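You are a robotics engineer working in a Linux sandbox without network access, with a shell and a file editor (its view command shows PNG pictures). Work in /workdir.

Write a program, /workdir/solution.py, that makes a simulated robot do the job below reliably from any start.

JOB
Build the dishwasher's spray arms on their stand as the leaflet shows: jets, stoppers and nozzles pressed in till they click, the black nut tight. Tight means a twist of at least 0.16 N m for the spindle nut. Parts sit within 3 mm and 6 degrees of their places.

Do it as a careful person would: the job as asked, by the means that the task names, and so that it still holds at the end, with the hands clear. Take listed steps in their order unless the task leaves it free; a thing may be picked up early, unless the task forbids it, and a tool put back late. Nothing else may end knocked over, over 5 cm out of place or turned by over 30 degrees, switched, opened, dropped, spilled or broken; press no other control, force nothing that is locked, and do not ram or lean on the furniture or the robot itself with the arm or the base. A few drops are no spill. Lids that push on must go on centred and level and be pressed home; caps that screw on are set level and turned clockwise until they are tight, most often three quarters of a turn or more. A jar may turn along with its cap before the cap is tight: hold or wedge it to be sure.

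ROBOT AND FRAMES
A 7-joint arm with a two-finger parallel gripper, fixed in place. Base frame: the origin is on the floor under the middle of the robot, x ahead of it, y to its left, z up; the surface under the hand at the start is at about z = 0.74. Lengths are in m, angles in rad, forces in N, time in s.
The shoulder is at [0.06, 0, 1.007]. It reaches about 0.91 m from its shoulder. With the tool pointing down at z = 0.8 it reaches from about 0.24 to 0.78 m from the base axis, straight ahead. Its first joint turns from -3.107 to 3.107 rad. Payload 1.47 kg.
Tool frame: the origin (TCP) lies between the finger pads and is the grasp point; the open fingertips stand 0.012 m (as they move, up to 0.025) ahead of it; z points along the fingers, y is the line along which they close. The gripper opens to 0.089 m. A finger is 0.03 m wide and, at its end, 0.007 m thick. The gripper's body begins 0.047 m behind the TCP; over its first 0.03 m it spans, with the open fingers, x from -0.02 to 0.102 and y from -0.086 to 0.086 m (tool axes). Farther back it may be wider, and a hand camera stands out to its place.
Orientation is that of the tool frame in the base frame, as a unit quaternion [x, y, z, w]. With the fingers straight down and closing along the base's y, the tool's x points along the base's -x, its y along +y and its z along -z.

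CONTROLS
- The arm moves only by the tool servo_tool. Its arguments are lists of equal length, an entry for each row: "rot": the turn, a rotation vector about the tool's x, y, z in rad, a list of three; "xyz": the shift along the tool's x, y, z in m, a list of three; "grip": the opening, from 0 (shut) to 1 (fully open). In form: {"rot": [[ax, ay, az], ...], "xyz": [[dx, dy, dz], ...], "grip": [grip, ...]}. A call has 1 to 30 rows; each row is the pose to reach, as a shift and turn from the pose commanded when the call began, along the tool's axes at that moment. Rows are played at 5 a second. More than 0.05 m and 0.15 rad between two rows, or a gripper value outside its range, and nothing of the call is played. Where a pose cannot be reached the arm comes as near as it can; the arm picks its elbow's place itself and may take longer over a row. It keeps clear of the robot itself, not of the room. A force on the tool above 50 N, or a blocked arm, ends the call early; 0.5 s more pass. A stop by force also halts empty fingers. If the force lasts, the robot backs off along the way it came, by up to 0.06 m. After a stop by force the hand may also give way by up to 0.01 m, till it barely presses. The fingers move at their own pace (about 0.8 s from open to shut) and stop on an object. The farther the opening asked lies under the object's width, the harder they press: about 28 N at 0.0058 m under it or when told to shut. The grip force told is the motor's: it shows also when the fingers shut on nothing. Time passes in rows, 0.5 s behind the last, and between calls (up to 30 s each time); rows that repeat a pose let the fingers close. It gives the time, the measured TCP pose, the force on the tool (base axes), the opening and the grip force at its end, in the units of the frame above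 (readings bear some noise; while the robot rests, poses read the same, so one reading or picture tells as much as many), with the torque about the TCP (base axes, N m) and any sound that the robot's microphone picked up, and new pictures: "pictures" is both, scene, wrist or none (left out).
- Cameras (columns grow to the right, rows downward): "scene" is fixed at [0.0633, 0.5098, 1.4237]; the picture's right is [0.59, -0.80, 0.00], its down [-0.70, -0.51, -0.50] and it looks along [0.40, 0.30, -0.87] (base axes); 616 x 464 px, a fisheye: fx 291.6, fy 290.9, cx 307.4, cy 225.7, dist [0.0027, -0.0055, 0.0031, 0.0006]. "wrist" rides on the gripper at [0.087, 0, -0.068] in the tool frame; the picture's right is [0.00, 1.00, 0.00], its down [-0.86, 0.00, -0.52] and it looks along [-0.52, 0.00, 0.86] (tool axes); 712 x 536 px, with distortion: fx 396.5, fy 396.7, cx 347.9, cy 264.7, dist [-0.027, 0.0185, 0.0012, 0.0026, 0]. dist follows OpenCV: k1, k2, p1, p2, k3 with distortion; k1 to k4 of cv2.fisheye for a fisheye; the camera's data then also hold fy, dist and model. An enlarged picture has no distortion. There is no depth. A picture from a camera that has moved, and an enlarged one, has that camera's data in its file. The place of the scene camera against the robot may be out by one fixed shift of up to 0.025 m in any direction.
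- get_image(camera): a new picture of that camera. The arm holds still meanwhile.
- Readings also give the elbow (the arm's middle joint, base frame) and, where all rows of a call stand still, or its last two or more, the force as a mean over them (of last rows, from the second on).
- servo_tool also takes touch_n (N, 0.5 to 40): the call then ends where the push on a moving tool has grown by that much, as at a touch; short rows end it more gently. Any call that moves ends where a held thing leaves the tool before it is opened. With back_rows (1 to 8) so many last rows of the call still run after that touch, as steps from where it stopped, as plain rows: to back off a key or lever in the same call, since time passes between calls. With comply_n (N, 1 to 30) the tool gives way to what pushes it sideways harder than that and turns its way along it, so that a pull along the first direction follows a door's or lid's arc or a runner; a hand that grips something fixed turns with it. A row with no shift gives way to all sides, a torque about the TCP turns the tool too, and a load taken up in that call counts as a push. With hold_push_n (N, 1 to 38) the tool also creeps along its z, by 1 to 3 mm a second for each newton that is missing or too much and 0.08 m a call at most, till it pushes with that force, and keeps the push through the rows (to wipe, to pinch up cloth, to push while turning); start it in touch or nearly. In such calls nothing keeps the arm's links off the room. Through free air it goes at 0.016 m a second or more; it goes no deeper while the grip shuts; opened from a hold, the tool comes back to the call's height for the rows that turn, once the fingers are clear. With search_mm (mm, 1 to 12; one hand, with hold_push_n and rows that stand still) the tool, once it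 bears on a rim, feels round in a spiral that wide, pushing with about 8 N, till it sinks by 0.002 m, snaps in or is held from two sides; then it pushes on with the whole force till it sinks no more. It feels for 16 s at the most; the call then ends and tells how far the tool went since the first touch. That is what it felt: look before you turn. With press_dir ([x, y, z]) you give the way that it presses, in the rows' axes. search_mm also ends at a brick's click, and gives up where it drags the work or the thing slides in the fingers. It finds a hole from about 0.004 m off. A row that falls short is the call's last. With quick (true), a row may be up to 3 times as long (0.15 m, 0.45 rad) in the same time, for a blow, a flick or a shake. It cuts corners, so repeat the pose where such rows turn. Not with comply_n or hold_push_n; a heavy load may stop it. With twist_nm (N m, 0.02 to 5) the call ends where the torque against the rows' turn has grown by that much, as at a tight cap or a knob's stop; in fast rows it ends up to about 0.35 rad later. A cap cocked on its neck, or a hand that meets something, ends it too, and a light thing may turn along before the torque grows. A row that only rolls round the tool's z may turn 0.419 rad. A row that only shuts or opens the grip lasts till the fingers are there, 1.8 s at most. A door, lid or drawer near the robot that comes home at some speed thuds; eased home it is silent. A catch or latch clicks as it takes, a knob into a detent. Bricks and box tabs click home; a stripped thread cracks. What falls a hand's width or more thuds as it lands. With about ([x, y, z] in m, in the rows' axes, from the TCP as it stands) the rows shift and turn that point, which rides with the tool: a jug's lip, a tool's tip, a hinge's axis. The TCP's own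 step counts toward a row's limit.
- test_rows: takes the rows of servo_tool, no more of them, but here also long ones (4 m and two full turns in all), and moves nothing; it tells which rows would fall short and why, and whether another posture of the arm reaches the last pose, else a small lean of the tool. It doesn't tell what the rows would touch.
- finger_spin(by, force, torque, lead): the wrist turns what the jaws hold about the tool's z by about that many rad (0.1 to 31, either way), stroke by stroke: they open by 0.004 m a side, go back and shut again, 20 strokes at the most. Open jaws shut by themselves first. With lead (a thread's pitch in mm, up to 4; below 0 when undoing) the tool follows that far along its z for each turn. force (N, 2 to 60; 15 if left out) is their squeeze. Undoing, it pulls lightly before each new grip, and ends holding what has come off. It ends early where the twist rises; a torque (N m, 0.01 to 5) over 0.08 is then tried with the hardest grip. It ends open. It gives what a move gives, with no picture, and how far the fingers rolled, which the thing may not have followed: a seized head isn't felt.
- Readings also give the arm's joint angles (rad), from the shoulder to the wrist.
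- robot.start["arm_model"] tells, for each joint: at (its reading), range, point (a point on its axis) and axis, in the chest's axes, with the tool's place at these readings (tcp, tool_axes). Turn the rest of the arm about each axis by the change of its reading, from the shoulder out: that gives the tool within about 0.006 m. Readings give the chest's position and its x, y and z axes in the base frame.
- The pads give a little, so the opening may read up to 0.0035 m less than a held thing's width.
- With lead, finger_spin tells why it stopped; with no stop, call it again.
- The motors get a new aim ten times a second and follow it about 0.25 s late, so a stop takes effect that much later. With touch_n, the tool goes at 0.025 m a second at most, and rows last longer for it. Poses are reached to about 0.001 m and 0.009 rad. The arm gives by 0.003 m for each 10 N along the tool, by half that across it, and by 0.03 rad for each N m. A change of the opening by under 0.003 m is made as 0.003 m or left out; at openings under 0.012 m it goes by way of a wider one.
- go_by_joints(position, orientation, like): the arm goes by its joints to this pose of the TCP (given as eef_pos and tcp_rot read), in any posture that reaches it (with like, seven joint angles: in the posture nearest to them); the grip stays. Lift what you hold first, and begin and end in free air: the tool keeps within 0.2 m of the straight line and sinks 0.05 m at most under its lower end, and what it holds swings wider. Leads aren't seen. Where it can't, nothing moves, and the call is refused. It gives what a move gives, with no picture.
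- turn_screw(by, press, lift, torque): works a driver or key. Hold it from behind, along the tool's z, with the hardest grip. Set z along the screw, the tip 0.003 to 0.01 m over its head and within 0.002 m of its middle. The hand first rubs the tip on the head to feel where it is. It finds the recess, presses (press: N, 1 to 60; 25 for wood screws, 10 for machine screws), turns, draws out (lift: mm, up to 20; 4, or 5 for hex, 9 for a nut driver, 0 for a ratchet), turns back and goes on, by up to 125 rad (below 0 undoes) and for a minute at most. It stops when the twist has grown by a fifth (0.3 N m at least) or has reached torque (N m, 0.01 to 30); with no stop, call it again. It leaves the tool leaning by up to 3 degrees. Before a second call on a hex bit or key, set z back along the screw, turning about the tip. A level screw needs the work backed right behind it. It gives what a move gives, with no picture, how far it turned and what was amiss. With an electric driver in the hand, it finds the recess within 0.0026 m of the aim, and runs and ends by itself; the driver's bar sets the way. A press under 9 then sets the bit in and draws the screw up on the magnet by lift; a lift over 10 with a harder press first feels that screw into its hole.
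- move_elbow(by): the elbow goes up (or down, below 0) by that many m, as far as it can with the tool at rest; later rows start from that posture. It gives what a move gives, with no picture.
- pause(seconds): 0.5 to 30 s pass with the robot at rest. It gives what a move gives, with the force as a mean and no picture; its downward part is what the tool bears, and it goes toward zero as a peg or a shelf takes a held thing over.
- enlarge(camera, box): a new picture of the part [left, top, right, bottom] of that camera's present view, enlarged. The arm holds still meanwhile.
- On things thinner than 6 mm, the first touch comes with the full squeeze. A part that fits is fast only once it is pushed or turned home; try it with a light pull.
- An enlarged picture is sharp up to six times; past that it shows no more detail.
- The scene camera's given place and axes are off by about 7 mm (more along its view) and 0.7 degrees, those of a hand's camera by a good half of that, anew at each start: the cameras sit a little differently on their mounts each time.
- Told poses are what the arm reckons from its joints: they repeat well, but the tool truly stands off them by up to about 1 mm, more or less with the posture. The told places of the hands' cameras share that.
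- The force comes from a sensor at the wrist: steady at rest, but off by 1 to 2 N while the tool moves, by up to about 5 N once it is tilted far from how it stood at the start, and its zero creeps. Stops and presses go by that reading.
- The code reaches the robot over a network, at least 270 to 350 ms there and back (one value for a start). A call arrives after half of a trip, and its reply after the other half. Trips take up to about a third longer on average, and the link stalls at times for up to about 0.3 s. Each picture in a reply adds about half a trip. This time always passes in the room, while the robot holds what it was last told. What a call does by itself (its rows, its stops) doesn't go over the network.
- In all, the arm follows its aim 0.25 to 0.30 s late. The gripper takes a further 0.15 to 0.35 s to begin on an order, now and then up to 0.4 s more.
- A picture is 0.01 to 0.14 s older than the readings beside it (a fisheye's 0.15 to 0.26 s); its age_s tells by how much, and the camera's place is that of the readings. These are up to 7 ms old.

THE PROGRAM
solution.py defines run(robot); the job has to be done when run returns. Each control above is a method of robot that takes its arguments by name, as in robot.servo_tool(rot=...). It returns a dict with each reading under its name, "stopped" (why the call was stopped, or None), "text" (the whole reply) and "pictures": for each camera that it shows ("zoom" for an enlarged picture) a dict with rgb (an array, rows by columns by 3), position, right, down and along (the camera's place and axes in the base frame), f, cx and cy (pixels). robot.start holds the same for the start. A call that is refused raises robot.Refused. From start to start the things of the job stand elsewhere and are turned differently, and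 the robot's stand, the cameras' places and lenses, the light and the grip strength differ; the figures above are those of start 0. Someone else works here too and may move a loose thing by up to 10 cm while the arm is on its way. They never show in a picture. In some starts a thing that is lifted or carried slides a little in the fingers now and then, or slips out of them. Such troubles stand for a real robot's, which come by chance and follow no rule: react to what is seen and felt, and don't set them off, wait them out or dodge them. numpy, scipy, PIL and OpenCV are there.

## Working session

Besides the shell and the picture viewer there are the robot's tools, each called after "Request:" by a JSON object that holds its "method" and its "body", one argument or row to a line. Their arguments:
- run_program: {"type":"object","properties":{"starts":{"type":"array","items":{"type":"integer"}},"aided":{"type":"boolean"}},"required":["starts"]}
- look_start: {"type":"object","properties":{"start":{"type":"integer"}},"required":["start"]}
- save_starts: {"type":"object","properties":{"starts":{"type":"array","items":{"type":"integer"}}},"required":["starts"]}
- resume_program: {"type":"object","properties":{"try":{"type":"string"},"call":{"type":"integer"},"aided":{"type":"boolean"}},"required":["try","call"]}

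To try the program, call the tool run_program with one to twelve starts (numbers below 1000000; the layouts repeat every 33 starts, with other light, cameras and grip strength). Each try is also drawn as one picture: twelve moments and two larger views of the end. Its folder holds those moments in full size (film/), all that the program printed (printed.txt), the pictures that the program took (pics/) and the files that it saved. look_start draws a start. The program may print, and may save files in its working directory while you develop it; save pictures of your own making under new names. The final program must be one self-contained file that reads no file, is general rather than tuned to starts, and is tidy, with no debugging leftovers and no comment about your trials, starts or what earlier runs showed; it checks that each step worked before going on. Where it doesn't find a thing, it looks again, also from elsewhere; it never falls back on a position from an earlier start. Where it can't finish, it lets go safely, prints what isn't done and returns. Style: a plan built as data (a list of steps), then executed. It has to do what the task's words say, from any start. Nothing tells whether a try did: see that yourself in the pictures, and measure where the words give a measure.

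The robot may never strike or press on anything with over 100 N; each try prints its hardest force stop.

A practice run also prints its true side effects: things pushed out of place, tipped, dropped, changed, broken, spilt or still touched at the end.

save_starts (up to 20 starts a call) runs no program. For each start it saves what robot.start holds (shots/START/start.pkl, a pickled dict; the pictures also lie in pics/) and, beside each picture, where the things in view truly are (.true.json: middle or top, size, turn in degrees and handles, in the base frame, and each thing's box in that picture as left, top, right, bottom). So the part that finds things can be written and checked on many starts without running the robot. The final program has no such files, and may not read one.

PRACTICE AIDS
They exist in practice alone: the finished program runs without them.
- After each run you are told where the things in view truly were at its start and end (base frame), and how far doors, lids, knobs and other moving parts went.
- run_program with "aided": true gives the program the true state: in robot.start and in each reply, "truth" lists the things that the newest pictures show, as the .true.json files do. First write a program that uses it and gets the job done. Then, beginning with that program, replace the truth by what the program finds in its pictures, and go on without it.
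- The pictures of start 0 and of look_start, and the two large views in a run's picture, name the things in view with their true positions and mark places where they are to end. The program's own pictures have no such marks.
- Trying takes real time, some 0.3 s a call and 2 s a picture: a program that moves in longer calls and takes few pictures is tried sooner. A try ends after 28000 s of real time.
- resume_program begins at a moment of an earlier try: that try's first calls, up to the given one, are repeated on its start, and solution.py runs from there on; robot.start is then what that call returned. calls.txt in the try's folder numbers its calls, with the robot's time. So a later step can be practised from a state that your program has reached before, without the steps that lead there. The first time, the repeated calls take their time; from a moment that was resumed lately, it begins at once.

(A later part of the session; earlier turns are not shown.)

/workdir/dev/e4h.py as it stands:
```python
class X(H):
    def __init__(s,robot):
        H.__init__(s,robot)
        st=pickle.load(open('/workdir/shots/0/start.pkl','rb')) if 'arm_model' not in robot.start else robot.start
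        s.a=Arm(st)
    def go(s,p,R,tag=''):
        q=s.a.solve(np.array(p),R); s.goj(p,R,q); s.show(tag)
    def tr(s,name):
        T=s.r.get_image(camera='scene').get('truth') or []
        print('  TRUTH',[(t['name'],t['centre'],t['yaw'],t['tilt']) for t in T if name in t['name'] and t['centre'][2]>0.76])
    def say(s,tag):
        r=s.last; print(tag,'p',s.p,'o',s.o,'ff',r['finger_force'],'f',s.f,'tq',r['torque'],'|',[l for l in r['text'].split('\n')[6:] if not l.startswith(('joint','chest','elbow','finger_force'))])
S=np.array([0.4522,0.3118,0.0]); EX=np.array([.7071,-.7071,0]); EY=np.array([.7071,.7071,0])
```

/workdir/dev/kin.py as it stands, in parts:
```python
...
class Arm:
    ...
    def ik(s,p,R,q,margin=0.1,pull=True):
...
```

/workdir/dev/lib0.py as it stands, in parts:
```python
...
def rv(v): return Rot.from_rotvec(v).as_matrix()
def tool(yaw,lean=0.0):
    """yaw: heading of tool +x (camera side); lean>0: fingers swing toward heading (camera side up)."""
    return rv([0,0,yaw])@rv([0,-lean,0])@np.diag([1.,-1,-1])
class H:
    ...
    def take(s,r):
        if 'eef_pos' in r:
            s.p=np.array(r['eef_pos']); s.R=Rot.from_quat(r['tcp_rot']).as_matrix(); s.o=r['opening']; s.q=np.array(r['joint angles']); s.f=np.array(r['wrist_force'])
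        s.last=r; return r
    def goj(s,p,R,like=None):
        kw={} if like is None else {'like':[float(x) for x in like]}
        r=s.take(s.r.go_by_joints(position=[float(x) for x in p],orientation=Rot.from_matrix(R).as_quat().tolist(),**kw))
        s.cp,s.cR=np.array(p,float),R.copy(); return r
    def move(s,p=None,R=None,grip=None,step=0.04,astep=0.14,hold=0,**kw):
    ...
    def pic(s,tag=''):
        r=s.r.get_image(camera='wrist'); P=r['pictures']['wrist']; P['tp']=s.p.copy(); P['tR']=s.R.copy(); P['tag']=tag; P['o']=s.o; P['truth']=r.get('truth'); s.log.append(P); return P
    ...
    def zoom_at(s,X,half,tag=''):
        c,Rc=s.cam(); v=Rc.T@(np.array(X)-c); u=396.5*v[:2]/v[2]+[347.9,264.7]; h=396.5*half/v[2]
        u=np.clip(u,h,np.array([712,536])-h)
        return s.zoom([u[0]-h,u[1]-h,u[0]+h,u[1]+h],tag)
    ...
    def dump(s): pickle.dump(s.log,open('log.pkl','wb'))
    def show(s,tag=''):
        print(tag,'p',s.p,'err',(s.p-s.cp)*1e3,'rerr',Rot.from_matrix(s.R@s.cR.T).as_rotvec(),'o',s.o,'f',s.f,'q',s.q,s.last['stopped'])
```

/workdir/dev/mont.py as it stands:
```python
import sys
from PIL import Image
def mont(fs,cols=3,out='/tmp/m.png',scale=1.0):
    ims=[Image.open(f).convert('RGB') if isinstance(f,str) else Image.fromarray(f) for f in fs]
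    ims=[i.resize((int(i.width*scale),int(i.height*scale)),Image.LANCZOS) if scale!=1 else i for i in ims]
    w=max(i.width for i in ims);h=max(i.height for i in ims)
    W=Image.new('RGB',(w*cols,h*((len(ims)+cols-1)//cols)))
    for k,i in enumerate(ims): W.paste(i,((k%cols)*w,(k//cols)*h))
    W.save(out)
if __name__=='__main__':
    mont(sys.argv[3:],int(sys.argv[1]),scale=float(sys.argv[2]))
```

View /tmp/m.png

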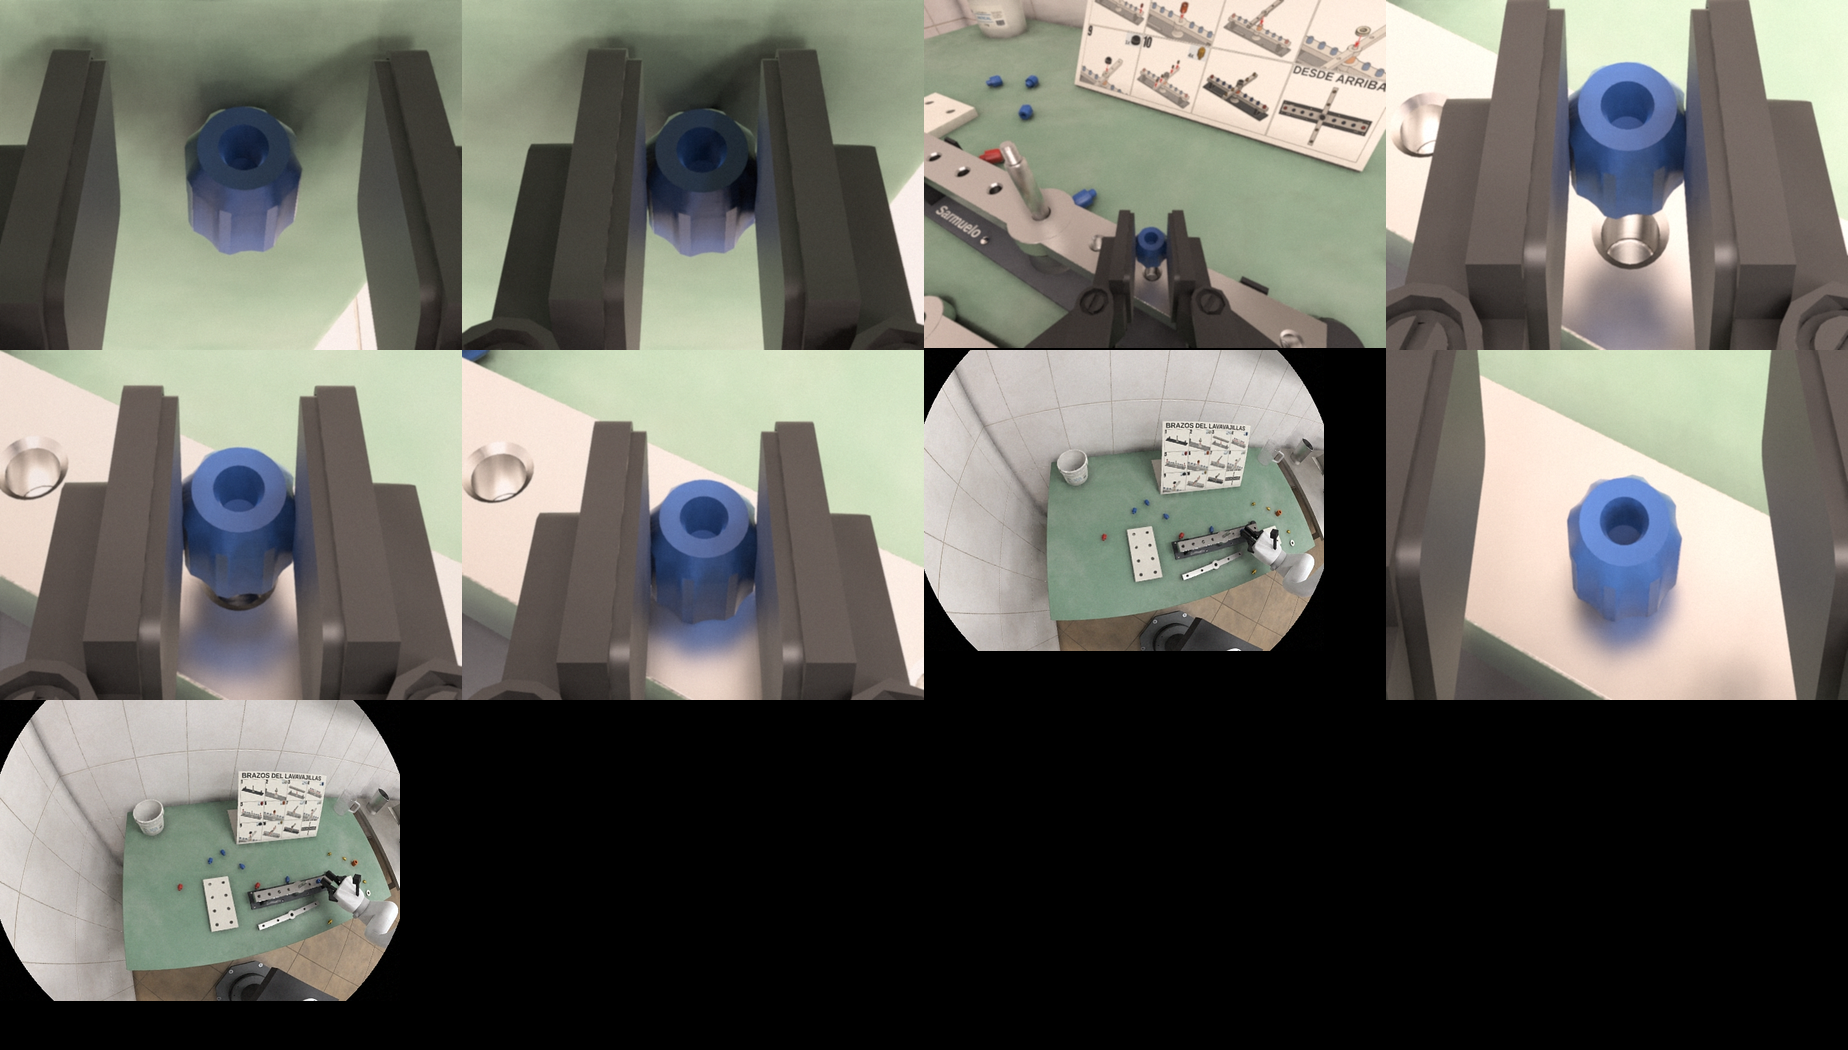

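```bash
cd /workdir/dev; tail -3 ../runs/012_start0/calls.txt; cat > e7.py <<'E'
def run(robot):
    h=X(robot); S0=S+[0.0004,-0.0003,0]
    h.move(h.cp+[0,0,0.08]); h.go([0.40,0.15,1.0],tool(0.4,0))
    def carry(name,C,yaw,lean,yaw2,w,hz,zb,off=0.0,drop=0.0):
        R=tool(yaw,lean); C=np.array([C[0],C[1],0.74]); low=min((R@[s*.015,0,.0255])[2] for s in(1,-1))
        p=C+off*np.array([np.cos(yaw),np.sin(yaw),0])-R@[0,0,0.02]; p[2]=0.74+hz-low
        h.go(p+[0,0,0.17],R); h.move(p+[0,0,0.04],grip=w+0.014); h.move(p,step=0.01,touch_n=5); h.move(grip=0); h.say(name+' grip'); h.move(p+[0,0,0.16])
        t=R.T@(C-p); R2=tool(yaw2,lean); p2=S0+[0,0,0.868]-R2@t
        h.go(p2+[0,0,0.04],R2); h.move(p2); h.zoom_at(S0+[0,0,0.87],0.03,name)
        h.move(p2+[0,0,zb-0.868-0.003],step=0.004,touch_n=5); h.say(name+' on'); print('   bottom',(h.p+R2@t)[2]); h.tr(name)
    def leave(w):
        h.move(grip=w+0.014); h.move(h.cp+[0,0,0.1])
    carry('spacer',[0.778,0.053],0.07,0.2,0.6,0.026,0.008,0.797); leave(0.026)
    carry('rinse arm',[0.358,0.278],np.radians(-39+180),0,np.radians(45),0.02,0.002,0.823,off=0.035); leave(0.02); h.tr('rinse arm')
    carry('ring',[0.676,-0.085],0,0,np.radians(45),0.032,0.001,0.839); leave(0.032)
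    carry('nut',[0.621,0.184],np.radians(-45),0,np.radians(135),0.034,0.004,0.848)
    h.zoom_at(S0+[0,0,0.86],0.03,'nut')
    h.dump()
E
cat lib0.py kin.py e4h.py e7.py > ../solution.py
```

```text
66 100.3 s servo_tool
67 100.7 s enlarge
68 101.2 s get_image
```

Request:
{"method": "resume_program", "body": {
  "try": "012_start0",
  "call": 66,
  "aided": true
}}

```text
start 0: the program ran to its end; ended at 193 s after 50 calls; force stops 0; side effects: wa nut is still touched; picture: runs/013_start0/film.png
truly, at the start (base frame, m): bearing ring middle [0.57, 0.134, 0.744], turned 30.0 degrees; wash arm middle [0.553, 0.374, 0.749], turned 138.0 degrees; spacer middle [0.778, 0.053, 0.753], turned -165.0 degrees; rinse arm middle [0.358, 0.278, 0.748], turned -39.0 degrees; bearing ring middle [0.676, -0.085, 0.744], turned -159.0 degrees; wash jet middle [0.363, 0.656, 0.749], turned 111.0 degrees; wash jet middle [0.424, 0.636, 0.748], turned 148.0 degrees; wash jet middle [0.481, 0.358, 0.748], turned 26.0 degrees; wash jet middle [0.121, 0.415, 0.748], turned 146.0 degrees; wash jet middle [0.4, 0.37, 0.756], turned -100.0 degrees; wash jet middle [0.419, 0.544, 0.748], turned 75.0 degrees; flush stopper middle [0.208, 0.682, 0.748], turned -154.0 degrees; flush stopper middle [0.383, 0.452, 0.748], turned -178.0 degrees; rinse nozzle middle [0.721, -0.045, 0.747], turned 98.0 degrees; rinse nozzle middle [0.424, 0.099, 0.747], turned -21.0 degrees; rinse nozzle middle [0.73, 0.212, 0.747], turned -33.0 degrees
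truly, at the end (base frame, m): wash arm middle [0.453, 0.311, 0.788], turned 135.0 degrees; spacer middle [0.453, 0.312, 0.81], turned -134.0 degrees; rinse arm middle [0.453, 0.311, 0.831], turned -135.0 degrees; bearing ring middle [0.453, 0.311, 0.843], turned -114.0 degrees; wash jet middle [0.363, 0.656, 0.749], turned 111.0 degrees; wash jet middle [0.424, 0.636, 0.748], turned 148.0 degrees; wash jet middle [0.481, 0.358, 0.748], turned 26.0 degrees; wash jet middle [0.517, 0.248, 0.801], turned -105.0 degrees; wash jet middle [0.419, 0.544, 0.748], turned 75.0 degrees; flush stopper middle [0.208, 0.682, 0.748], turned -154.0 degrees; flush stopper middle [0.383, 0.452, 0.748], turned -178.0 degrees; rinse nozzle middle [0.424, 0.099, 0.747], turned -21.0 degrees; rinse nozzle middle [0.765, 0.121, 0.747], turned -88.0 degrees; spindle nut middle [0.452, 0.311, 0.866], turned 143.0 degrees; jet board middle [0.247, 0.53, 0.747], turned -45.0 degrees; leaflet middle [0.708, 0.527, 0.873], turned -46.0 degrees
he tool got"]
   bottom 0.7973282623031225
  TRUTH [('spacer', [0.453, 0.312, 0.81], -134.0, 0)]
 p [0.3307 0.3001 0.9376] err [-0.0999  0.0738  0.1   ] rerr [0.0026 0.0012 0.0018] o 0.0396 f [-0.1 -0.1 -0.2] q [ 0.801 -0.183  0.033  2.327  0.012  0.997 -1.635] None
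rinse arm grip p [0.3309 0.3002 0.7677] o 0.02 ff 28.0 f [-0.5 -0.4  0.2] tq [0.03, -0.05, -0.02] | ['opening: 0.02']
 p [0.4772 0.3362 0.9352] err [-0.1487 -0.0487 -0.3   ] rerr [-0.0029 -0.0034  0.0031] o 0.02 f [-0.4 -0.5 -1.6] q [ 0.675  0.244  0.005  1.827 -0.007  1.068 -0.103] None
rinse arm on p [0.4775 0.3368 0.8503] o 0.02 ff 28.2 f [-0.7 -0.4  0.2] tq [0.04, -0.07, 0.0] | ["stopped in row 13: the force on the tool changed by as much as was asked; the commanded pose now lies on the row's line, as far along as the tool got"]
   bottom 0.8228
  TRUTH [('rinse arm', [0.453, 0.311, 0.831], -135.0, 0)]
  TRUTH [('rinse arm', [0.453, 0.311, 0.831], -135.0, 0)]
 p [ 0.676  -0.0865  0.9365] err [ 0.  -1.5  0. ] rerr [-0.002  0.    -0.004] o 0.0344 f [ 0.  -0.1 -0.2] q [-0.133  0.55  -0.007  1.375  0.002  1.215 -0.138] None
ring grip p [ 0.6759 -0.0846  0.7666] o 0.0316 ff 27.9 f [-0.4 -0.4 -0.1] tq [0.05, -0.06, -0.01] | ['opening: 0.0316']
 p [0.4541 0.3108 0.9342] err [ 1.5 -0.7 -0.3] rerr [ 0.0034 -0.0029 -0.004 ] o 0.0316 f [-0.2 -0.3 -0.2] q [ 0.648  0.136  0.021  1.976 -0.002  1.028 -0.113] None
ring on p [0.4529 0.3115 0.8657] o 0.0316 ff 27.8 f [-0.6 -0.3  0.2] tq [0.02, -0.06, -0.01] | ["stopped in row 9: the force on the tool changed by as much as was asked; the commanded pose now lies on the row's line, as far along as the tool got"]
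   bottom 0.8392000000000001
  TRUTH [('bearing ring', [0.453, 0.311, 0.843], -114.0, 0)]
 p [0.6214 0.1836 0.9398] err [ 0.4 -0.4  0.3] rerr [0.0026 0.0011 0.0014] o 0.0456 f [-0.2 -0.2 -0.2] q [ 0.33   0.428 -0.017  1.553  0.01   1.159  1.094] None
nut grip p [0.6215 0.1838 0.7704] o 0.0336 ff 27.3 f [-0.2  0.   2.2] tq [-0.01, -0.04, -0.01] | ['opening: 0.0336']
 p [0.4525 0.312  0.9375] err [-0.1  0.5  0. ] rerr [-0.0011  0.0026 -0.0031] o 0.0336 f [-0.4 -0.3 -0.4] q [ 0.586  0.134  0.089  1.965 -0.014  1.045 -1.672] None
nut on p [0.4521 0.3119 0.8868] o 0.0336 ff 28.0 f [-0.6 -0.4 -0.2] tq [0.02, -0.03, 0.0] | ["stopped in row 5: the force on the tool changed by as much as was asked; the commanded pose now lies on the row's line, as far along as the tool got"]
   bottom 0.8573000000000001
  TRUTH [('spindle nut', [0.452, 0.311, 0.866], 143.0, 0)]
```

```bash
cd /workdir/dev; tail -4 ../runs/013_start0/calls.txt; cat > e8.py <<'E'
def run(robot):
    h=X(robot)
    h.move(R=h.cR@rv([0,0,-1.0]),astep=0.3); h.say('back')
    for k in range(6):
        h.move(R=h.cR@rv([0,0,0.9]),astep=0.2,hold_push_n=5,twist_nm=0.25); h.say(f'turn {k} q7 {h.q[6]}'); h.tr('nut')
        if h.last['stopped']: break
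    for k in range(3):
        r=h.take(robot.finger_spin(by=12,force=15,torque=0.25,lead=1.5)); h.say('spin'); print(r['t']); h.tr('nut'); h.tr('rinse arm')
        if 'tight' in r['text'] or 'twist' in r['text']: break
    h.pic('end')
    h.dump()
E
cat lib0.py kin.py e4h.py e8.py > ../solution.py
```

```text
113 190.0 s enlarge
114 192.0 s servo_tool
115 192.4 s get_image
116 192.8 s enlarge
```

Request:
{"method": "resume_program", "body": {
  "try": "013_start0",
  "call": 114,
  "aided": true
}}

```text
start 0: the program ran to its end; ended at 371 s after 23 calls; force stops 0; side effects: none; picture: runs/014_start0/film.png
truly, at the start (base frame, m): bearing ring middle [0.57, 0.134, 0.744], turned 30.0 degrees; wash arm middle [0.553, 0.374, 0.749], turned 138.0 degrees; spacer middle [0.778, 0.053, 0.753], turned -165.0 degrees; rinse arm middle [0.358, 0.278, 0.748], turned -39.0 degrees; bearing ring middle [0.676, -0.085, 0.744], turned -159.0 degrees; wash jet middle [0.363, 0.656, 0.749], turned 111.0 degrees; wash jet middle [0.424, 0.636, 0.748], turned 148.0 degrees; wash jet middle [0.481, 0.358, 0.748], turned 26.0 degrees; wash jet middle [0.121, 0.415, 0.748], turned 146.0 degrees; wash jet middle [0.4, 0.37, 0.756], turned -100.0 degrees; wash jet middle [0.419, 0.544, 0.748], turned 75.0 degrees; flush stopper middle [0.208, 0.682, 0.748], turned -154.0 degrees; flush stopper middle [0.383, 0.452, 0.748], turned -178.0 degrees; rinse nozzle middle [0.721, -0.045, 0.747], turned 98.0 degrees; rinse nozzle middle [0.424, 0.099, 0.747], turned -21.0 degrees; rinse nozzle middle [0.73, 0.212, 0.747], turned -33.0 degrees
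truly, at the end (base frame, m): wash arm middle [0.453, 0.311, 0.788], turned 135.0 degrees; spacer middle [0.453, 0.311, 0.81], turned 133.0 degrees; rinse arm middle [0.452, 0.311, 0.831], turned 138.0 degrees; bearing ring middle [0.453, 0.311, 0.843], turned 155.0 degrees; wash jet middle [0.363, 0.656, 0.749], turned 111.0 degrees; wash jet middle [0.424, 0.636, 0.748], turned 148.0 degrees; wash jet middle [0.481, 0.358, 0.748], turned 26.0 degrees; wash jet middle [0.517, 0.248, 0.801], turned -105.0 degrees; wash jet middle [0.419, 0.544, 0.748], turned 75.0 degrees; flush stopper middle [0.208, 0.682, 0.748], turned -154.0 degrees; flush stopper middle [0.383, 0.452, 0.748], turned -178.0 degrees; rinse nozzle middle [0.424, 0.099, 0.747], turned -21.0 degrees; spindle nut middle [0.453, 0.311, 0.866], turned 1.0 degrees; jet board middle [0.247, 0.53, 0.747], turned -45.0 degrees; nozzle board middle [0.626, 0.06, 0.747], turned -45.0 degrees; leaflet middle [0.708, 0.527, 0.873], turned -46.0 degrees
back p [0.4527 0.3115 0.8872] o 0.0336 ff 0.1 f [-0.4 -0.2 -0.3] tq [0.02, -0.05, -0.02] | []
turn 0 q7 -1.756 p [0.4527 0.3116 0.8774] o 0.0336 ff 0.6 f [-0.9 -0.7  0.1] tq [-0.02, -0.01, -0.01] | []
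  TRUTH [('spindle nut', [0.452, 0.311, 0.866], 134.0, 0)]
turn 1 q7 -0.878 p [0.4524 0.3117 0.8684] o 0.034 ff 0.4 f [-1.6 -0.7  0.1] tq [0.04, -0.07, -0.01] | []
  TRUTH [('spindle nut', [0.452, 0.311, 0.866], 123.0, 0)]
turn 2 q7 0.017 p [0.4528 0.3118 0.8577] o 0.034 ff 1.0 f [-0.8  0.   0.1] tq [0.07, -0.06, -0.02] | []
  TRUTH [('spindle nut', [0.452, 0.311, 0.866], 119.0, 0)]
turn 3 q7 0.885 p [0.4526 0.3113 0.8469] o 0.0336 ff 0.4 f [-0.1 -0.3 -0.3] tq [0.07, -0.06, -0.02] | []
  TRUTH [('spindle nut', [0.452, 0.311, 0.866], 119.0, 0)]
turn 4 q7 1.754 p [0.4525 0.3118 0.8372] o 0.0336 ff 0.0 f [-0.2 -0.2 -0.6] tq [0.03, -0.03, -0.02] | []
  TRUTH [('spindle nut', [0.452, 0.311, 0.866], 119.0, 0)]
turn 5 q7 2.615 p [0.4529 0.3115 0.8285] o 0.0336 ff 0.5 f [-1.6 -1.2  3.1] tq [0.05, -0.06, 0.01] | []
  TRUTH [('spindle nut', [0.452, 0.311, 0.866], 112.0, 0)]
spin p [0.4524 0.3113 0.8287] o 0.0504 ff 0.1 f [-0.1 -0.4 -0.3] tq [0.05, -0.02, -0.01] | ['opening: 0.0504', 'fingers rolled: 12.008', 'strokes: 5']
261.1
  TRUTH [('spindle nut', [0.453, 0.311, 0.866], -160.0, 0)]
  TRUTH [('rinse arm', [0.452, 0.312, 0.831], 74.0, 0)]
spin p [0.4525 0.3117 0.829 ] o 0.05 ff 0.1 f [-0.2 -0.5 -0.2] tq [0.07, -0.04, -0.02] | ['opening: 0.05', 'fingers rolled: 12.008', 'strokes: 5']
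315.2
  TRUTH [('spindle nut', [0.453, 0.311, 0.866], -31.0, 0)]
  TRUTH [('rinse arm', [0.453, 0.311, 0.831], 108.0, 0)]
spin p [0.4523 0.3106 0.8297] o 0.0491 ff 0.0 f [ 0.1 -0.3 -0.3] tq [0.04, 0.01, -0.02] | ['opening: 0.0491', 'fingers rolled: 12.008', 'strokes: 6']
369.7
  TRUTH [('spindle nut', [0.453, 0.311, 0.866], 1.0, 0)]
  TRUTH [('rinse arm', [0.452, 0.311, 0.831], 138.0, 0)]
```

```bash
cd /workdir; d=$(ls -d runs/* | tail -1); cat $d/printed.txt
```

```text
back p [0.4527 0.3115 0.8872] o 0.0336 ff 0.1 f [-0.4 -0.2 -0.3] tq [0.02, -0.05, -0.02] | []
turn 0 q7 -1.756 p [0.4527 0.3116 0.8774] o 0.0336 ff 0.6 f [-0.9 -0.7  0.1] tq [-0.02, -0.01, -0.01] | []
  TRUTH [('spindle nut', [0.452, 0.311, 0.866], 134.0, 0)]
turn 1 q7 -0.878 p [0.4524 0.3117 0.8684] o 0.034 ff 0.4 f [-1.6 -0.7  0.1] tq [0.04, -0.07, -0.01] | []
  TRUTH [('spindle nut', [0.452, 0.311, 0.866], 123.0, 0)]
turn 2 q7 0.017 p [0.4528 0.3118 0.8577] o 0.034 ff 1.0 f [-0.8  0.   0.1] tq [0.07, -0.06, -0.02] | []
  TRUTH [('spindle nut', [0.452, 0.311, 0.866], 119.0, 0)]
turn 3 q7 0.885 p [0.4526 0.3113 0.8469] o 0.0336 ff 0.4 f [-0.1 -0.3 -0.3] tq [0.07, -0.06, -0.02] | []
  TRUTH [('spindle nut', [0.452, 0.311, 0.866], 119.0, 0)]
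turn 4 q7 1.754 p [0.4525 0.3118 0.8372] o 0.0336 ff 0.0 f [-0.2 -0.2 -0.6] tq [0.03, -0.03, -0.02] | []
  TRUTH [('spindle nut', [0.452, 0.311, 0.866], 119.0, 0)]
turn 5 q7 2.615 p [0.4529 0.3115 0.8285] o 0.0336 ff 0.5 f [-1.6 -1.2  3.1] tq [0.05, -0.06, 0.01] | []
  TRUTH [('spindle nut', [0.452, 0.311, 0.866], 112.0, 0)]
spin p [0.4524 0.3113 0.8287] o 0.0504 ff 0.1 f [-0.1 -0.4 -0.3] tq [0.05, -0.02, -0.01] | ['opening: 0.0504', 'fingers rolled: 12.008', 'strokes: 5']
261.1
  TRUTH [('spindle nut', [0.453, 0.311, 0.866], -160.0, 0)]
  TRUTH [('rinse arm', [0.452, 0.312, 0.831], 74.0, 0)]
spin p [0.4525 0.3117 0.829 ] o 0.05 ff 0.1 f [-0.2 -0.5 -0.2] tq [0.07, -0.04, -0.02] | ['opening: 0.05', 'fingers rolled: 12.008', 'strokes: 5']
315.2
  TRUTH [('spindle nut', [0.453, 0.311, 0.866], -31.0, 0)]
  TRUTH [('rinse arm', [0.453, 0.311, 0.831], 108.0, 0)]
spin p [0.4523 0.3106 0.8297] o 0.0491 ff 0.0 f [ 0.1 -0.3 -0.3] tq [0.04, 0.01, -0.02] | ['opening: 0.0491', 'fingers rolled: 12.008', 'strokes: 6']
369.7
  TRUTH [('spindle nut', [0.453, 0.311, 0.866], 1.0, 0)]
  TRUTH [('rinse arm', [0.452, 0.311, 0.831], 138.0, 0)]
```

```bash
cd /workdir/dev; sed -i 's/^    h=X(robot)$/    h=X(robot); h.grip=0/' e8.py; sed -i "s/if 'tight' in r\['text'\] or 'twist' in r\['text'\]: break/if r['stopped'] or r.get('fingers rolled',12)<11.5: break/" e8.py; cat lib0.py kin.py e4h.py e8.py > ../solution.py
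```

```text
(no output)
```

Request:
{"method": "resume_program", "body": {
  "try": "013_start0",
  "call": 114,
  "aided": true
}}

```text
start 0: the program ran to its end; ended at 366 s after 23 calls; force stops 0; side effects: none; picture: runs/015_start0/film.png
truly, at the start (base frame, m): bearing ring middle [0.57, 0.134, 0.744], turned 30.0 degrees; wash arm middle [0.553, 0.374, 0.749], turned 138.0 degrees; spacer middle [0.778, 0.053, 0.753], turned -165.0 degrees; rinse arm middle [0.358, 0.278, 0.748], turned -39.0 degrees; bearing ring middle [0.676, -0.085, 0.744], turned -159.0 degrees; wash jet middle [0.363, 0.656, 0.749], turned 111.0 degrees; wash jet middle [0.424, 0.636, 0.748], turned 148.0 degrees; wash jet middle [0.481, 0.358, 0.748], turned 26.0 degrees; wash jet middle [0.121, 0.415, 0.748], turned 146.0 degrees; wash jet middle [0.4, 0.37, 0.756], turned -100.0 degrees; wash jet middle [0.419, 0.544, 0.748], turned 75.0 degrees; flush stopper middle [0.208, 0.682, 0.748], turned -154.0 degrees; flush stopper middle [0.383, 0.452, 0.748], turned -178.0 degrees; rinse nozzle middle [0.721, -0.045, 0.747], turned 98.0 degrees; rinse nozzle middle [0.424, 0.099, 0.747], turned -21.0 degrees; rinse nozzle middle [0.73, 0.212, 0.747], turned -33.0 degrees
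truly, at the end (base frame, m): wash arm middle [0.453, 0.311, 0.788], turned 135.0 degrees; spacer middle [0.453, 0.312, 0.81], turned -134.0 degrees; rinse arm middle [0.453, 0.311, 0.831], turned -135.0 degrees; bearing ring middle [0.453, 0.311, 0.843], turned -114.0 degrees; wash jet middle [0.363, 0.656, 0.749], turned 111.0 degrees; wash jet middle [0.424, 0.636, 0.748], turned 148.0 degrees; wash jet middle [0.481, 0.358, 0.748], turned 26.0 degrees; wash jet middle [0.517, 0.248, 0.801], turned -105.0 degrees; wash jet middle [0.4, 0.37, 0.756], turned -100.0 degrees; wash jet middle [0.419, 0.544, 0.748], turned 75.0 degrees; flush stopper middle [0.208, 0.682, 0.748], turned -154.0 degrees; flush stopper middle [0.383, 0.452, 0.748], turned -178.0 degrees; rinse nozzle middle [0.424, 0.099, 0.747], turned -21.0 degrees; spindle nut middle [0.452, 0.311, 0.859], turned 145.0 degrees; jet board middle [0.247, 0.53, 0.747], turned -45.0 degrees; leaflet middle [0.708, 0.527, 0.873], turned -46.0 degrees
back p [0.4531 0.3116 0.8871] o 0.0328 ff 28.1 f [ 0.   0.  -0.7] tq [0.06, -0.06, -0.5] | []
turn 0 q7 -1.772 p [0.4531 0.311  0.8867] o 0.0328 ff 28.0 f [-2.2 -3.6  5.4] tq [0.02, -0.01, 0.02] | []
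  TRUTH [('spindle nut', [0.452, 0.311, 0.866], 95.0, 0)]
turn 1 q7 -0.887 p [0.4521 0.3106 0.8865] o 0.0328 ff 27.7 f [-3.7 -4.9  4.5] tq [0.07, -0.09, 0.02] | []
  TRUTH [('spindle nut', [0.452, 0.311, 0.866], 44.0, 0)]
turn 2 q7 0.003 p [0.4517 0.311  0.8862] o 0.0328 ff 28.2 f [-4.1 -3.2  4.2] tq [-0.01, -0.06, 0.0] | []
  TRUTH [('spindle nut', [0.452, 0.311, 0.865], -8.0, 0)]
turn 3 q7 0.892 p [0.4516 0.3117 0.886 ] o 0.0328 ff 28.1 f [-4.4 -2.2  4.3] tq [-0.06, 0.1, 0.01] | []
  TRUTH [('spindle nut', [0.453, 0.311, 0.865], -59.0, 0)]
turn 4 q7 1.773 p [0.4521 0.3122 0.8858] o 0.0328 ff 28.1 f [-2.7 -0.6  3.4] tq [0.02, -0.01, 0.02] | []
  TRUTH [('spindle nut', [0.452, 0.311, 0.865], -111.0, 0)]
turn 5 q7 2.658 p [0.4528 0.3119 0.8856] o 0.0328 ff 28.3 f [-2.7 -0.9  5. ] tq [-0.03, 0.06, 0.0] | []
  TRUTH [('spindle nut', [0.452, 0.311, 0.865], -162.0, 0)]
spin p [0.4527 0.3112 0.8835] o 0.0491 ff 0.0 f [-0.1 -0.4 -0.1] tq [0.06, -0.02, -0.01] | ['opening: 0.0491', 'fingers rolled: 12.008', 'strokes: 5']
260.5
  TRUTH [('spindle nut', [0.452, 0.311, 0.863], -129.0, 0)]
  TRUTH [('rinse arm', [0.453, 0.311, 0.831], -135.0, 0)]
spin p [0.452  0.3118 0.8816] o 0.0491 ff 0.1 f [ 0.  -0.5 -0.3] tq [0.07, -0.02, -0.02] | ['opening: 0.0491', 'fingers rolled: 12.008', 'strokes: 5']
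313.6
  TRUTH [('spindle nut', [0.452, 0.311, 0.86], -97.0, 0)]
  TRUTH [('rinse arm', [0.453, 0.311, 0.831], -135.0, 0)]
spin p [0.4525 0.3113 0.88  ] o 0.0491 ff 0.0 f [-0.3 -0.4 -0.1] tq [0.05, -0.05, -0.02] | ['opening: 0.0491', 'fingers rolled: 7.959', 'strokes: 5', 'stopped: the twist at the wrist rose to the torque asked for']
363.9
  TRUTH [('spindle nut', [0.452, 0.311, 0.859], 145.0, 0)]
  TRUTH [('rinse arm', [0.453, 0.311, 0.831], -135.0, 0)]
```

```bash
cd /workdir/dev; tail -5 ../runs/015_start0/calls.txt; cat > e9.py <<'E'
def run(robot):
    h=X(robot); S0=S+[0.0004,-0.0005,0]; print(h.q)
    h.move(R=h.cR@rv([0,0,-1.5 if h.q[6]>0 else 0]),astep=0.14); h.move(grip=0,hold=2); h.say('grip'); h.tr('nut')
    for k in range(6):
        h.move(R=h.cR@rv([0,0,0.02]),hold=2); h.say(f'tw {k}')
        if h.last['torque'][2]>0.3: break
    h.tr('nut')
    h.move(grip=0.05); h.move(h.cp+[0,0,0.08]); h.go([0.40,0.15,1.0],tool(0.4,0))
    phi=np.radians(12); yaw=np.radians(-22); a=np.array([np.cos(yaw),np.sin(yaw),0]); C=np.array([0.424,0.099,0.747])
    R=tool(yaw,-phi); tip=C-0.0115*a
    corner=R@[-0.015,0,0.0256]; low=R@[0.015,0,0.0256]
    p=tip+a*(0.0095-corner@a); p[2]=0.7408-low[2]
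    h.go(p+[0,0,0.13],R); h.move(p+[0,0,0.04],grip=0.035); h.move(p,step=0.005,touch_n=4); h.say('down')
    h.move(grip=0.0); h.say('grip'); h.zoom_at(C,0.025,'grip'); h.move(p+[0,0,0.15])
    tl=R.T@(tip-p)
    R2=tool(np.radians(105),np.pi/2-phi); hole=S0-0.122*EY+[0,0,0.839]
    p2=hole-R2@tl
    h.goj(p2+[0,0,0.08],R2,h.a.ik(p2+[0,0,0.08],R2,[0.13,0.4,0,2.34,1.5,1.17,-2.74])); h.move(p2+[0,0,0.015]); h.show(); h.pic('ins'); h.zoom_at(hole+[0,0,0.015],0.025,'ins')
    h.move(p2+[0,0,0.002],step=0.005)
    for k in range(0,30,2):
        h.move(p2-[0,0,0.001*k],hold=2); h.say(f'z{k}')
        if h.f[2]>28 or 'heard' in h.last: break
    h.zoom_at(hole+[0,0,0.01],0.025,'ins')
    h.tr('rinse')
    h.move(h.p); h.say('relax'); h.move(grip=0.035); h.move(p2+[0,0,0.03]); h.zoom_at(hole+[0,0,0.01],0.025,'ins'); h.tr('rinse')
    h.dump()
E
cat lib0.py kin.py e4h.py e9.py > ../solution.py
```

```text
133 314.4 s get_image
134 363.9 s finger_spin
135 364.2 s get_image
136 364.8 s get_image
137 365.3 s get_image
```

Request:
{"method": "resume_program", "body": {
  "try": "015_start0",
  "call": 134,
  "aided": true
}}

```text
start 0: the program ran to its end; ended at 424 s after 42 calls; force stops 0; side effects: none; picture: runs/016_start0/film.png
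truly, at the start (base frame, m): bearing ring middle [0.57, 0.134, 0.744], turned 30.0 degrees; wash arm middle [0.553, 0.374, 0.749], turned 138.0 degrees; spacer middle [0.778, 0.053, 0.753], turned -165.0 degrees; rinse arm middle [0.358, 0.278, 0.748], turned -39.0 degrees; bearing ring middle [0.676, -0.085, 0.744], turned -159.0 degrees; wash jet middle [0.363, 0.656, 0.749], turned 111.0 degrees; wash jet middle [0.424, 0.636, 0.748], turned 148.0 degrees; wash jet middle [0.481, 0.358, 0.748], turned 26.0 degrees; wash jet middle [0.121, 0.415, 0.748], turned 146.0 degrees; wash jet middle [0.4, 0.37, 0.756], turned -100.0 degrees; wash jet middle [0.419, 0.544, 0.748], turned 75.0 degrees; flush stopper middle [0.208, 0.682, 0.748], turned -154.0 degrees; flush stopper middle [0.383, 0.452, 0.748], turned -178.0 degrees; rinse nozzle middle [0.721, -0.045, 0.747], turned 98.0 degrees; rinse nozzle middle [0.424, 0.099, 0.747], turned -21.0 degrees; rinse nozzle middle [0.73, 0.212, 0.747], turned -33.0 degrees
truly, at the end (base frame, m): wash arm middle [0.453, 0.311, 0.788], turned 135.0 degrees; spacer middle [0.452, 0.311, 0.81], turned -136.0 degrees; rinse arm middle [0.452, 0.311, 0.831], turned -140.0 degrees; bearing ring middle [0.452, 0.311, 0.843], turned -118.0 degrees; wash jet middle [0.363, 0.656, 0.749], turned 111.0 degrees; wash jet middle [0.424, 0.636, 0.748], turned 148.0 degrees; wash jet middle [0.481, 0.358, 0.748], turned 26.0 degrees; wash jet middle [0.516, 0.248, 0.801], turned -105.0 degrees; wash jet middle [0.4, 0.37, 0.756], turned -100.0 degrees; wash jet middle [0.419, 0.544, 0.748], turned 75.0 degrees; flush stopper middle [0.208, 0.682, 0.748], turned -154.0 degrees; flush stopper middle [0.383, 0.452, 0.748], turned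 -178.0 degrees; rinse nozzle middle [0.721, -0.045, 0.747], turned 98.0 degrees; rinse nozzle middle [0.281, 0.397, 0.747], turned 76.0 degrees; rinse nozzle middle [0.765, 0.121, 0.747], turned -88.0 degrees; spindle nut middle [0.452, 0.311, 0.858], turned 143.0 degrees
spindle nut', [0.452, 0.311, 0.858], 143.0, 0)]
 p [0.4001 0.15   1.0002] err [0.1 0.  0.2] rerr [0.     0.     0.0007] o 0.05 f [-0.3 -0.4 -0.3] q [ 0.415 -0.349  0.     2.295  0.     1.196  0.016] None
 p [0.441  0.0921 0.8995] err [ 0.3156 -0.159   0.5407] rerr [ 0.      0.0008 -0.0025] o 0.05 f [-0.2 -0.2  0. ] q [ 0.26  -0.04  -0.08   2.265  0.122  1.096  0.501] None
down p [0.4408 0.0922 0.7691] o 0.0351 ff 0.0 f [-0.1 -0.6 -0.3] tq [0.08, 0.0, -0.06] | []
grip p [0.4407 0.0922 0.7692] o 0.0136 ff 28.3 f [-0.1 -0.5 -0.4] tq [0.07, 0.0, -0.05] | ['opening: 0.0136']
 p [0.3728 0.2038 0.8842] err [ 0.7827 -0.0228  0.7052] rerr [-0.0014 -0.0038  0.0019] o 0.0136 f [ 0.  -0.5 -0.3] q [-0.04   0.248 -0.028  2.442  1.187  1.525 -2.721] None
z0 p [0.3725 0.2039 0.8687] o 0.0136 ff 27.8 f [-0.3 -0.7 -0.6] tq [0.02, -0.01, -0.11] | ['opening: 0.0136']
z2 p [0.3724 0.2038 0.8663] o 0.0136 ff 27.7 f [-0.1 -0.4 -0.4] tq [0.0, -0.01, -0.07] | ['opening: 0.0136']
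z4 p [0.3725 0.2036 0.8647] o 0.0136 ff 27.4 f [-0.2 -0.5 -0.3] tq [-0.01, -0.01, -0.09] | ['opening: 0.0136']
z6 p [0.3721 0.2035 0.8626] o 0.0136 ff 27.9 f [-0.6 -0.6  0. ] tq [-0.03, -0.02, -0.11] | ['opening: 0.0136']
z8 p [0.3725 0.2035 0.8613] o 0.0136 ff 27.3 f [-0.3 -0.6  1.4] tq [0.06, 0.0, -0.11] | ['opening: 0.0136']
z10 p [0.3722 0.2035 0.86  ] o 0.0136 ff 27.8 f [-0.6 -1.1  3.9] tq [0.11, 0.01, -0.11] | ['opening: 0.0136']
z12 p [0.3725 0.2036 0.8591] o 0.0136 ff 28.2 f [-1.1 -1.4  6.5] tq [0.16, 0.04, -0.1] | ['opening: 0.0136']
z14 p [0.3728 0.2035 0.8582] o 0.0136 ff 27.4 f [-1.7 -1.6 11.1] tq [0.21, 0.07, -0.06] | ['opening: 0.0136']
z16 p [0.3727 0.2032 0.8567] o 0.0136 ff 28.0 f [-2.  -2.3 13.7] tq [0.3, 0.11, -0.05] | ['opening: 0.0136']
z18 p [0.3724 0.203  0.8558] o 0.0136 ff 27.6 f [-2.5 -2.9 15. ] tq [0.3, 0.11, -0.07] | ['opening: 0.0136']
z20 p [0.3722 0.2029 0.8546] o 0.0132 ff 27.8 f [-2.9 -3.3 17. ] tq [0.35, 0.13, -0.05] | ['opening: 0.0132']
z22 p [0.3728 0.2038 0.8522] o 0.0132 ff 28.7 f [-2.4 -3.1 17.3] tq [0.38, 0.14, -0.09] | ['opening: 0.0132']
z24 p [0.3711 0.2021 0.8485] o 0.0 ff 21.6 f [-0.3 -1.1  4.6] tq [0.1, 0.03, -0.09] | ['opening: 0.0', 'heard: thud', 'stopped in row 3: the held thing left the tool; the commanded pose is now the measured one']
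  TRUTH [('rinse arm', [0.453, 0.311, 0.832], -139.0, 5)]
relax p [0.371  0.2021 0.8485] o 0.0 ff 21.5 f [-0.3 -1.   4.5] tq [0.11, 0.04, -0.09] | ['opening: 0.0']
  TRUTH [('rinse arm', [0.452, 0.311, 0.831], -140.0, 0)]
```

```bash
cd /workdir; d=$(ls -d runs/* | tail -1); head -12 $d/printed.txt; python3 dev/mont.py 4 0.65 $(ls $d/pics/*zoom.png | tail -n 4)
```

```text
[ 0.316  0.213  0.365  2.058 -0.075  0.88  -0.489]
grip p [0.4525 0.3115 0.8801] o 0.0328 ff 27.6 f [-0.2 -0.5  0.1] tq [0.06, -0.04, -0.01] | ['opening: 0.0328']
  TRUTH [('spindle nut', [0.452, 0.311, 0.859], 145.0, 0)]
tw 0 p [0.4525 0.3115 0.8801] o 0.0328 ff 28.2 f [-0.2 -0.7 -0.3] tq [0.06, -0.08, 0.25] | ['opening: 0.0328']
tw 1 p [0.4525 0.3115 0.8801] o 0.0328 ff 28.0 f [-0.1 -0.6 -0.3] tq [0.04, -0.04, 0.2] | ['opening: 0.0328']
tw 2 p [0.4525 0.3115 0.8801] o 0.0328 ff 27.8 f [-0.1 -0.5 -0.3] tq [0.03, -0.07, 0.3] | ['opening: 0.0328']
tw 3 p [0.4525 0.3117 0.8801] o 0.0332 ff 28.5 f [ 0.3 -0.5 -0.3] tq [0.05, -0.05, 0.52] | ['opening: 0.0332']
  TRUTH [('spindle nut', [0.452, 0.311, 0.858], 143.0, 0)]
 p [0.4001 0.15   1.0002] err [0.1 0.  0.2] rerr [0.     0.     0.0007] o 0.05 f [-0.3 -0.4 -0.3] q [ 0.415 -0.349  0.     2.295  0.     1.196  0.016] None
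 p [0.441  0.0921 0.8995] err [ 0.3156 -0.159   0.5407] rerr [ 0.      0.0008 -0.0025] o 0.05 f [-0.2 -0.2  0. ] q [ 0.26  -0.04  -0.08   2.265  0.122  1.096  0.501] None
down p [0.4408 0.0922 0.7691] o 0.0351 ff 0.0 f [-0.1 -0.6 -0.3] tq [0.08, 0.0, -0.06] | []
grip p [0.4407 0.0922 0.7692] o 0.0136 ff 28.3 f [-0.1 -0.5 -0.4] tq [0.07, 0.0, -0.05] | ['opening: 0.0136']
```

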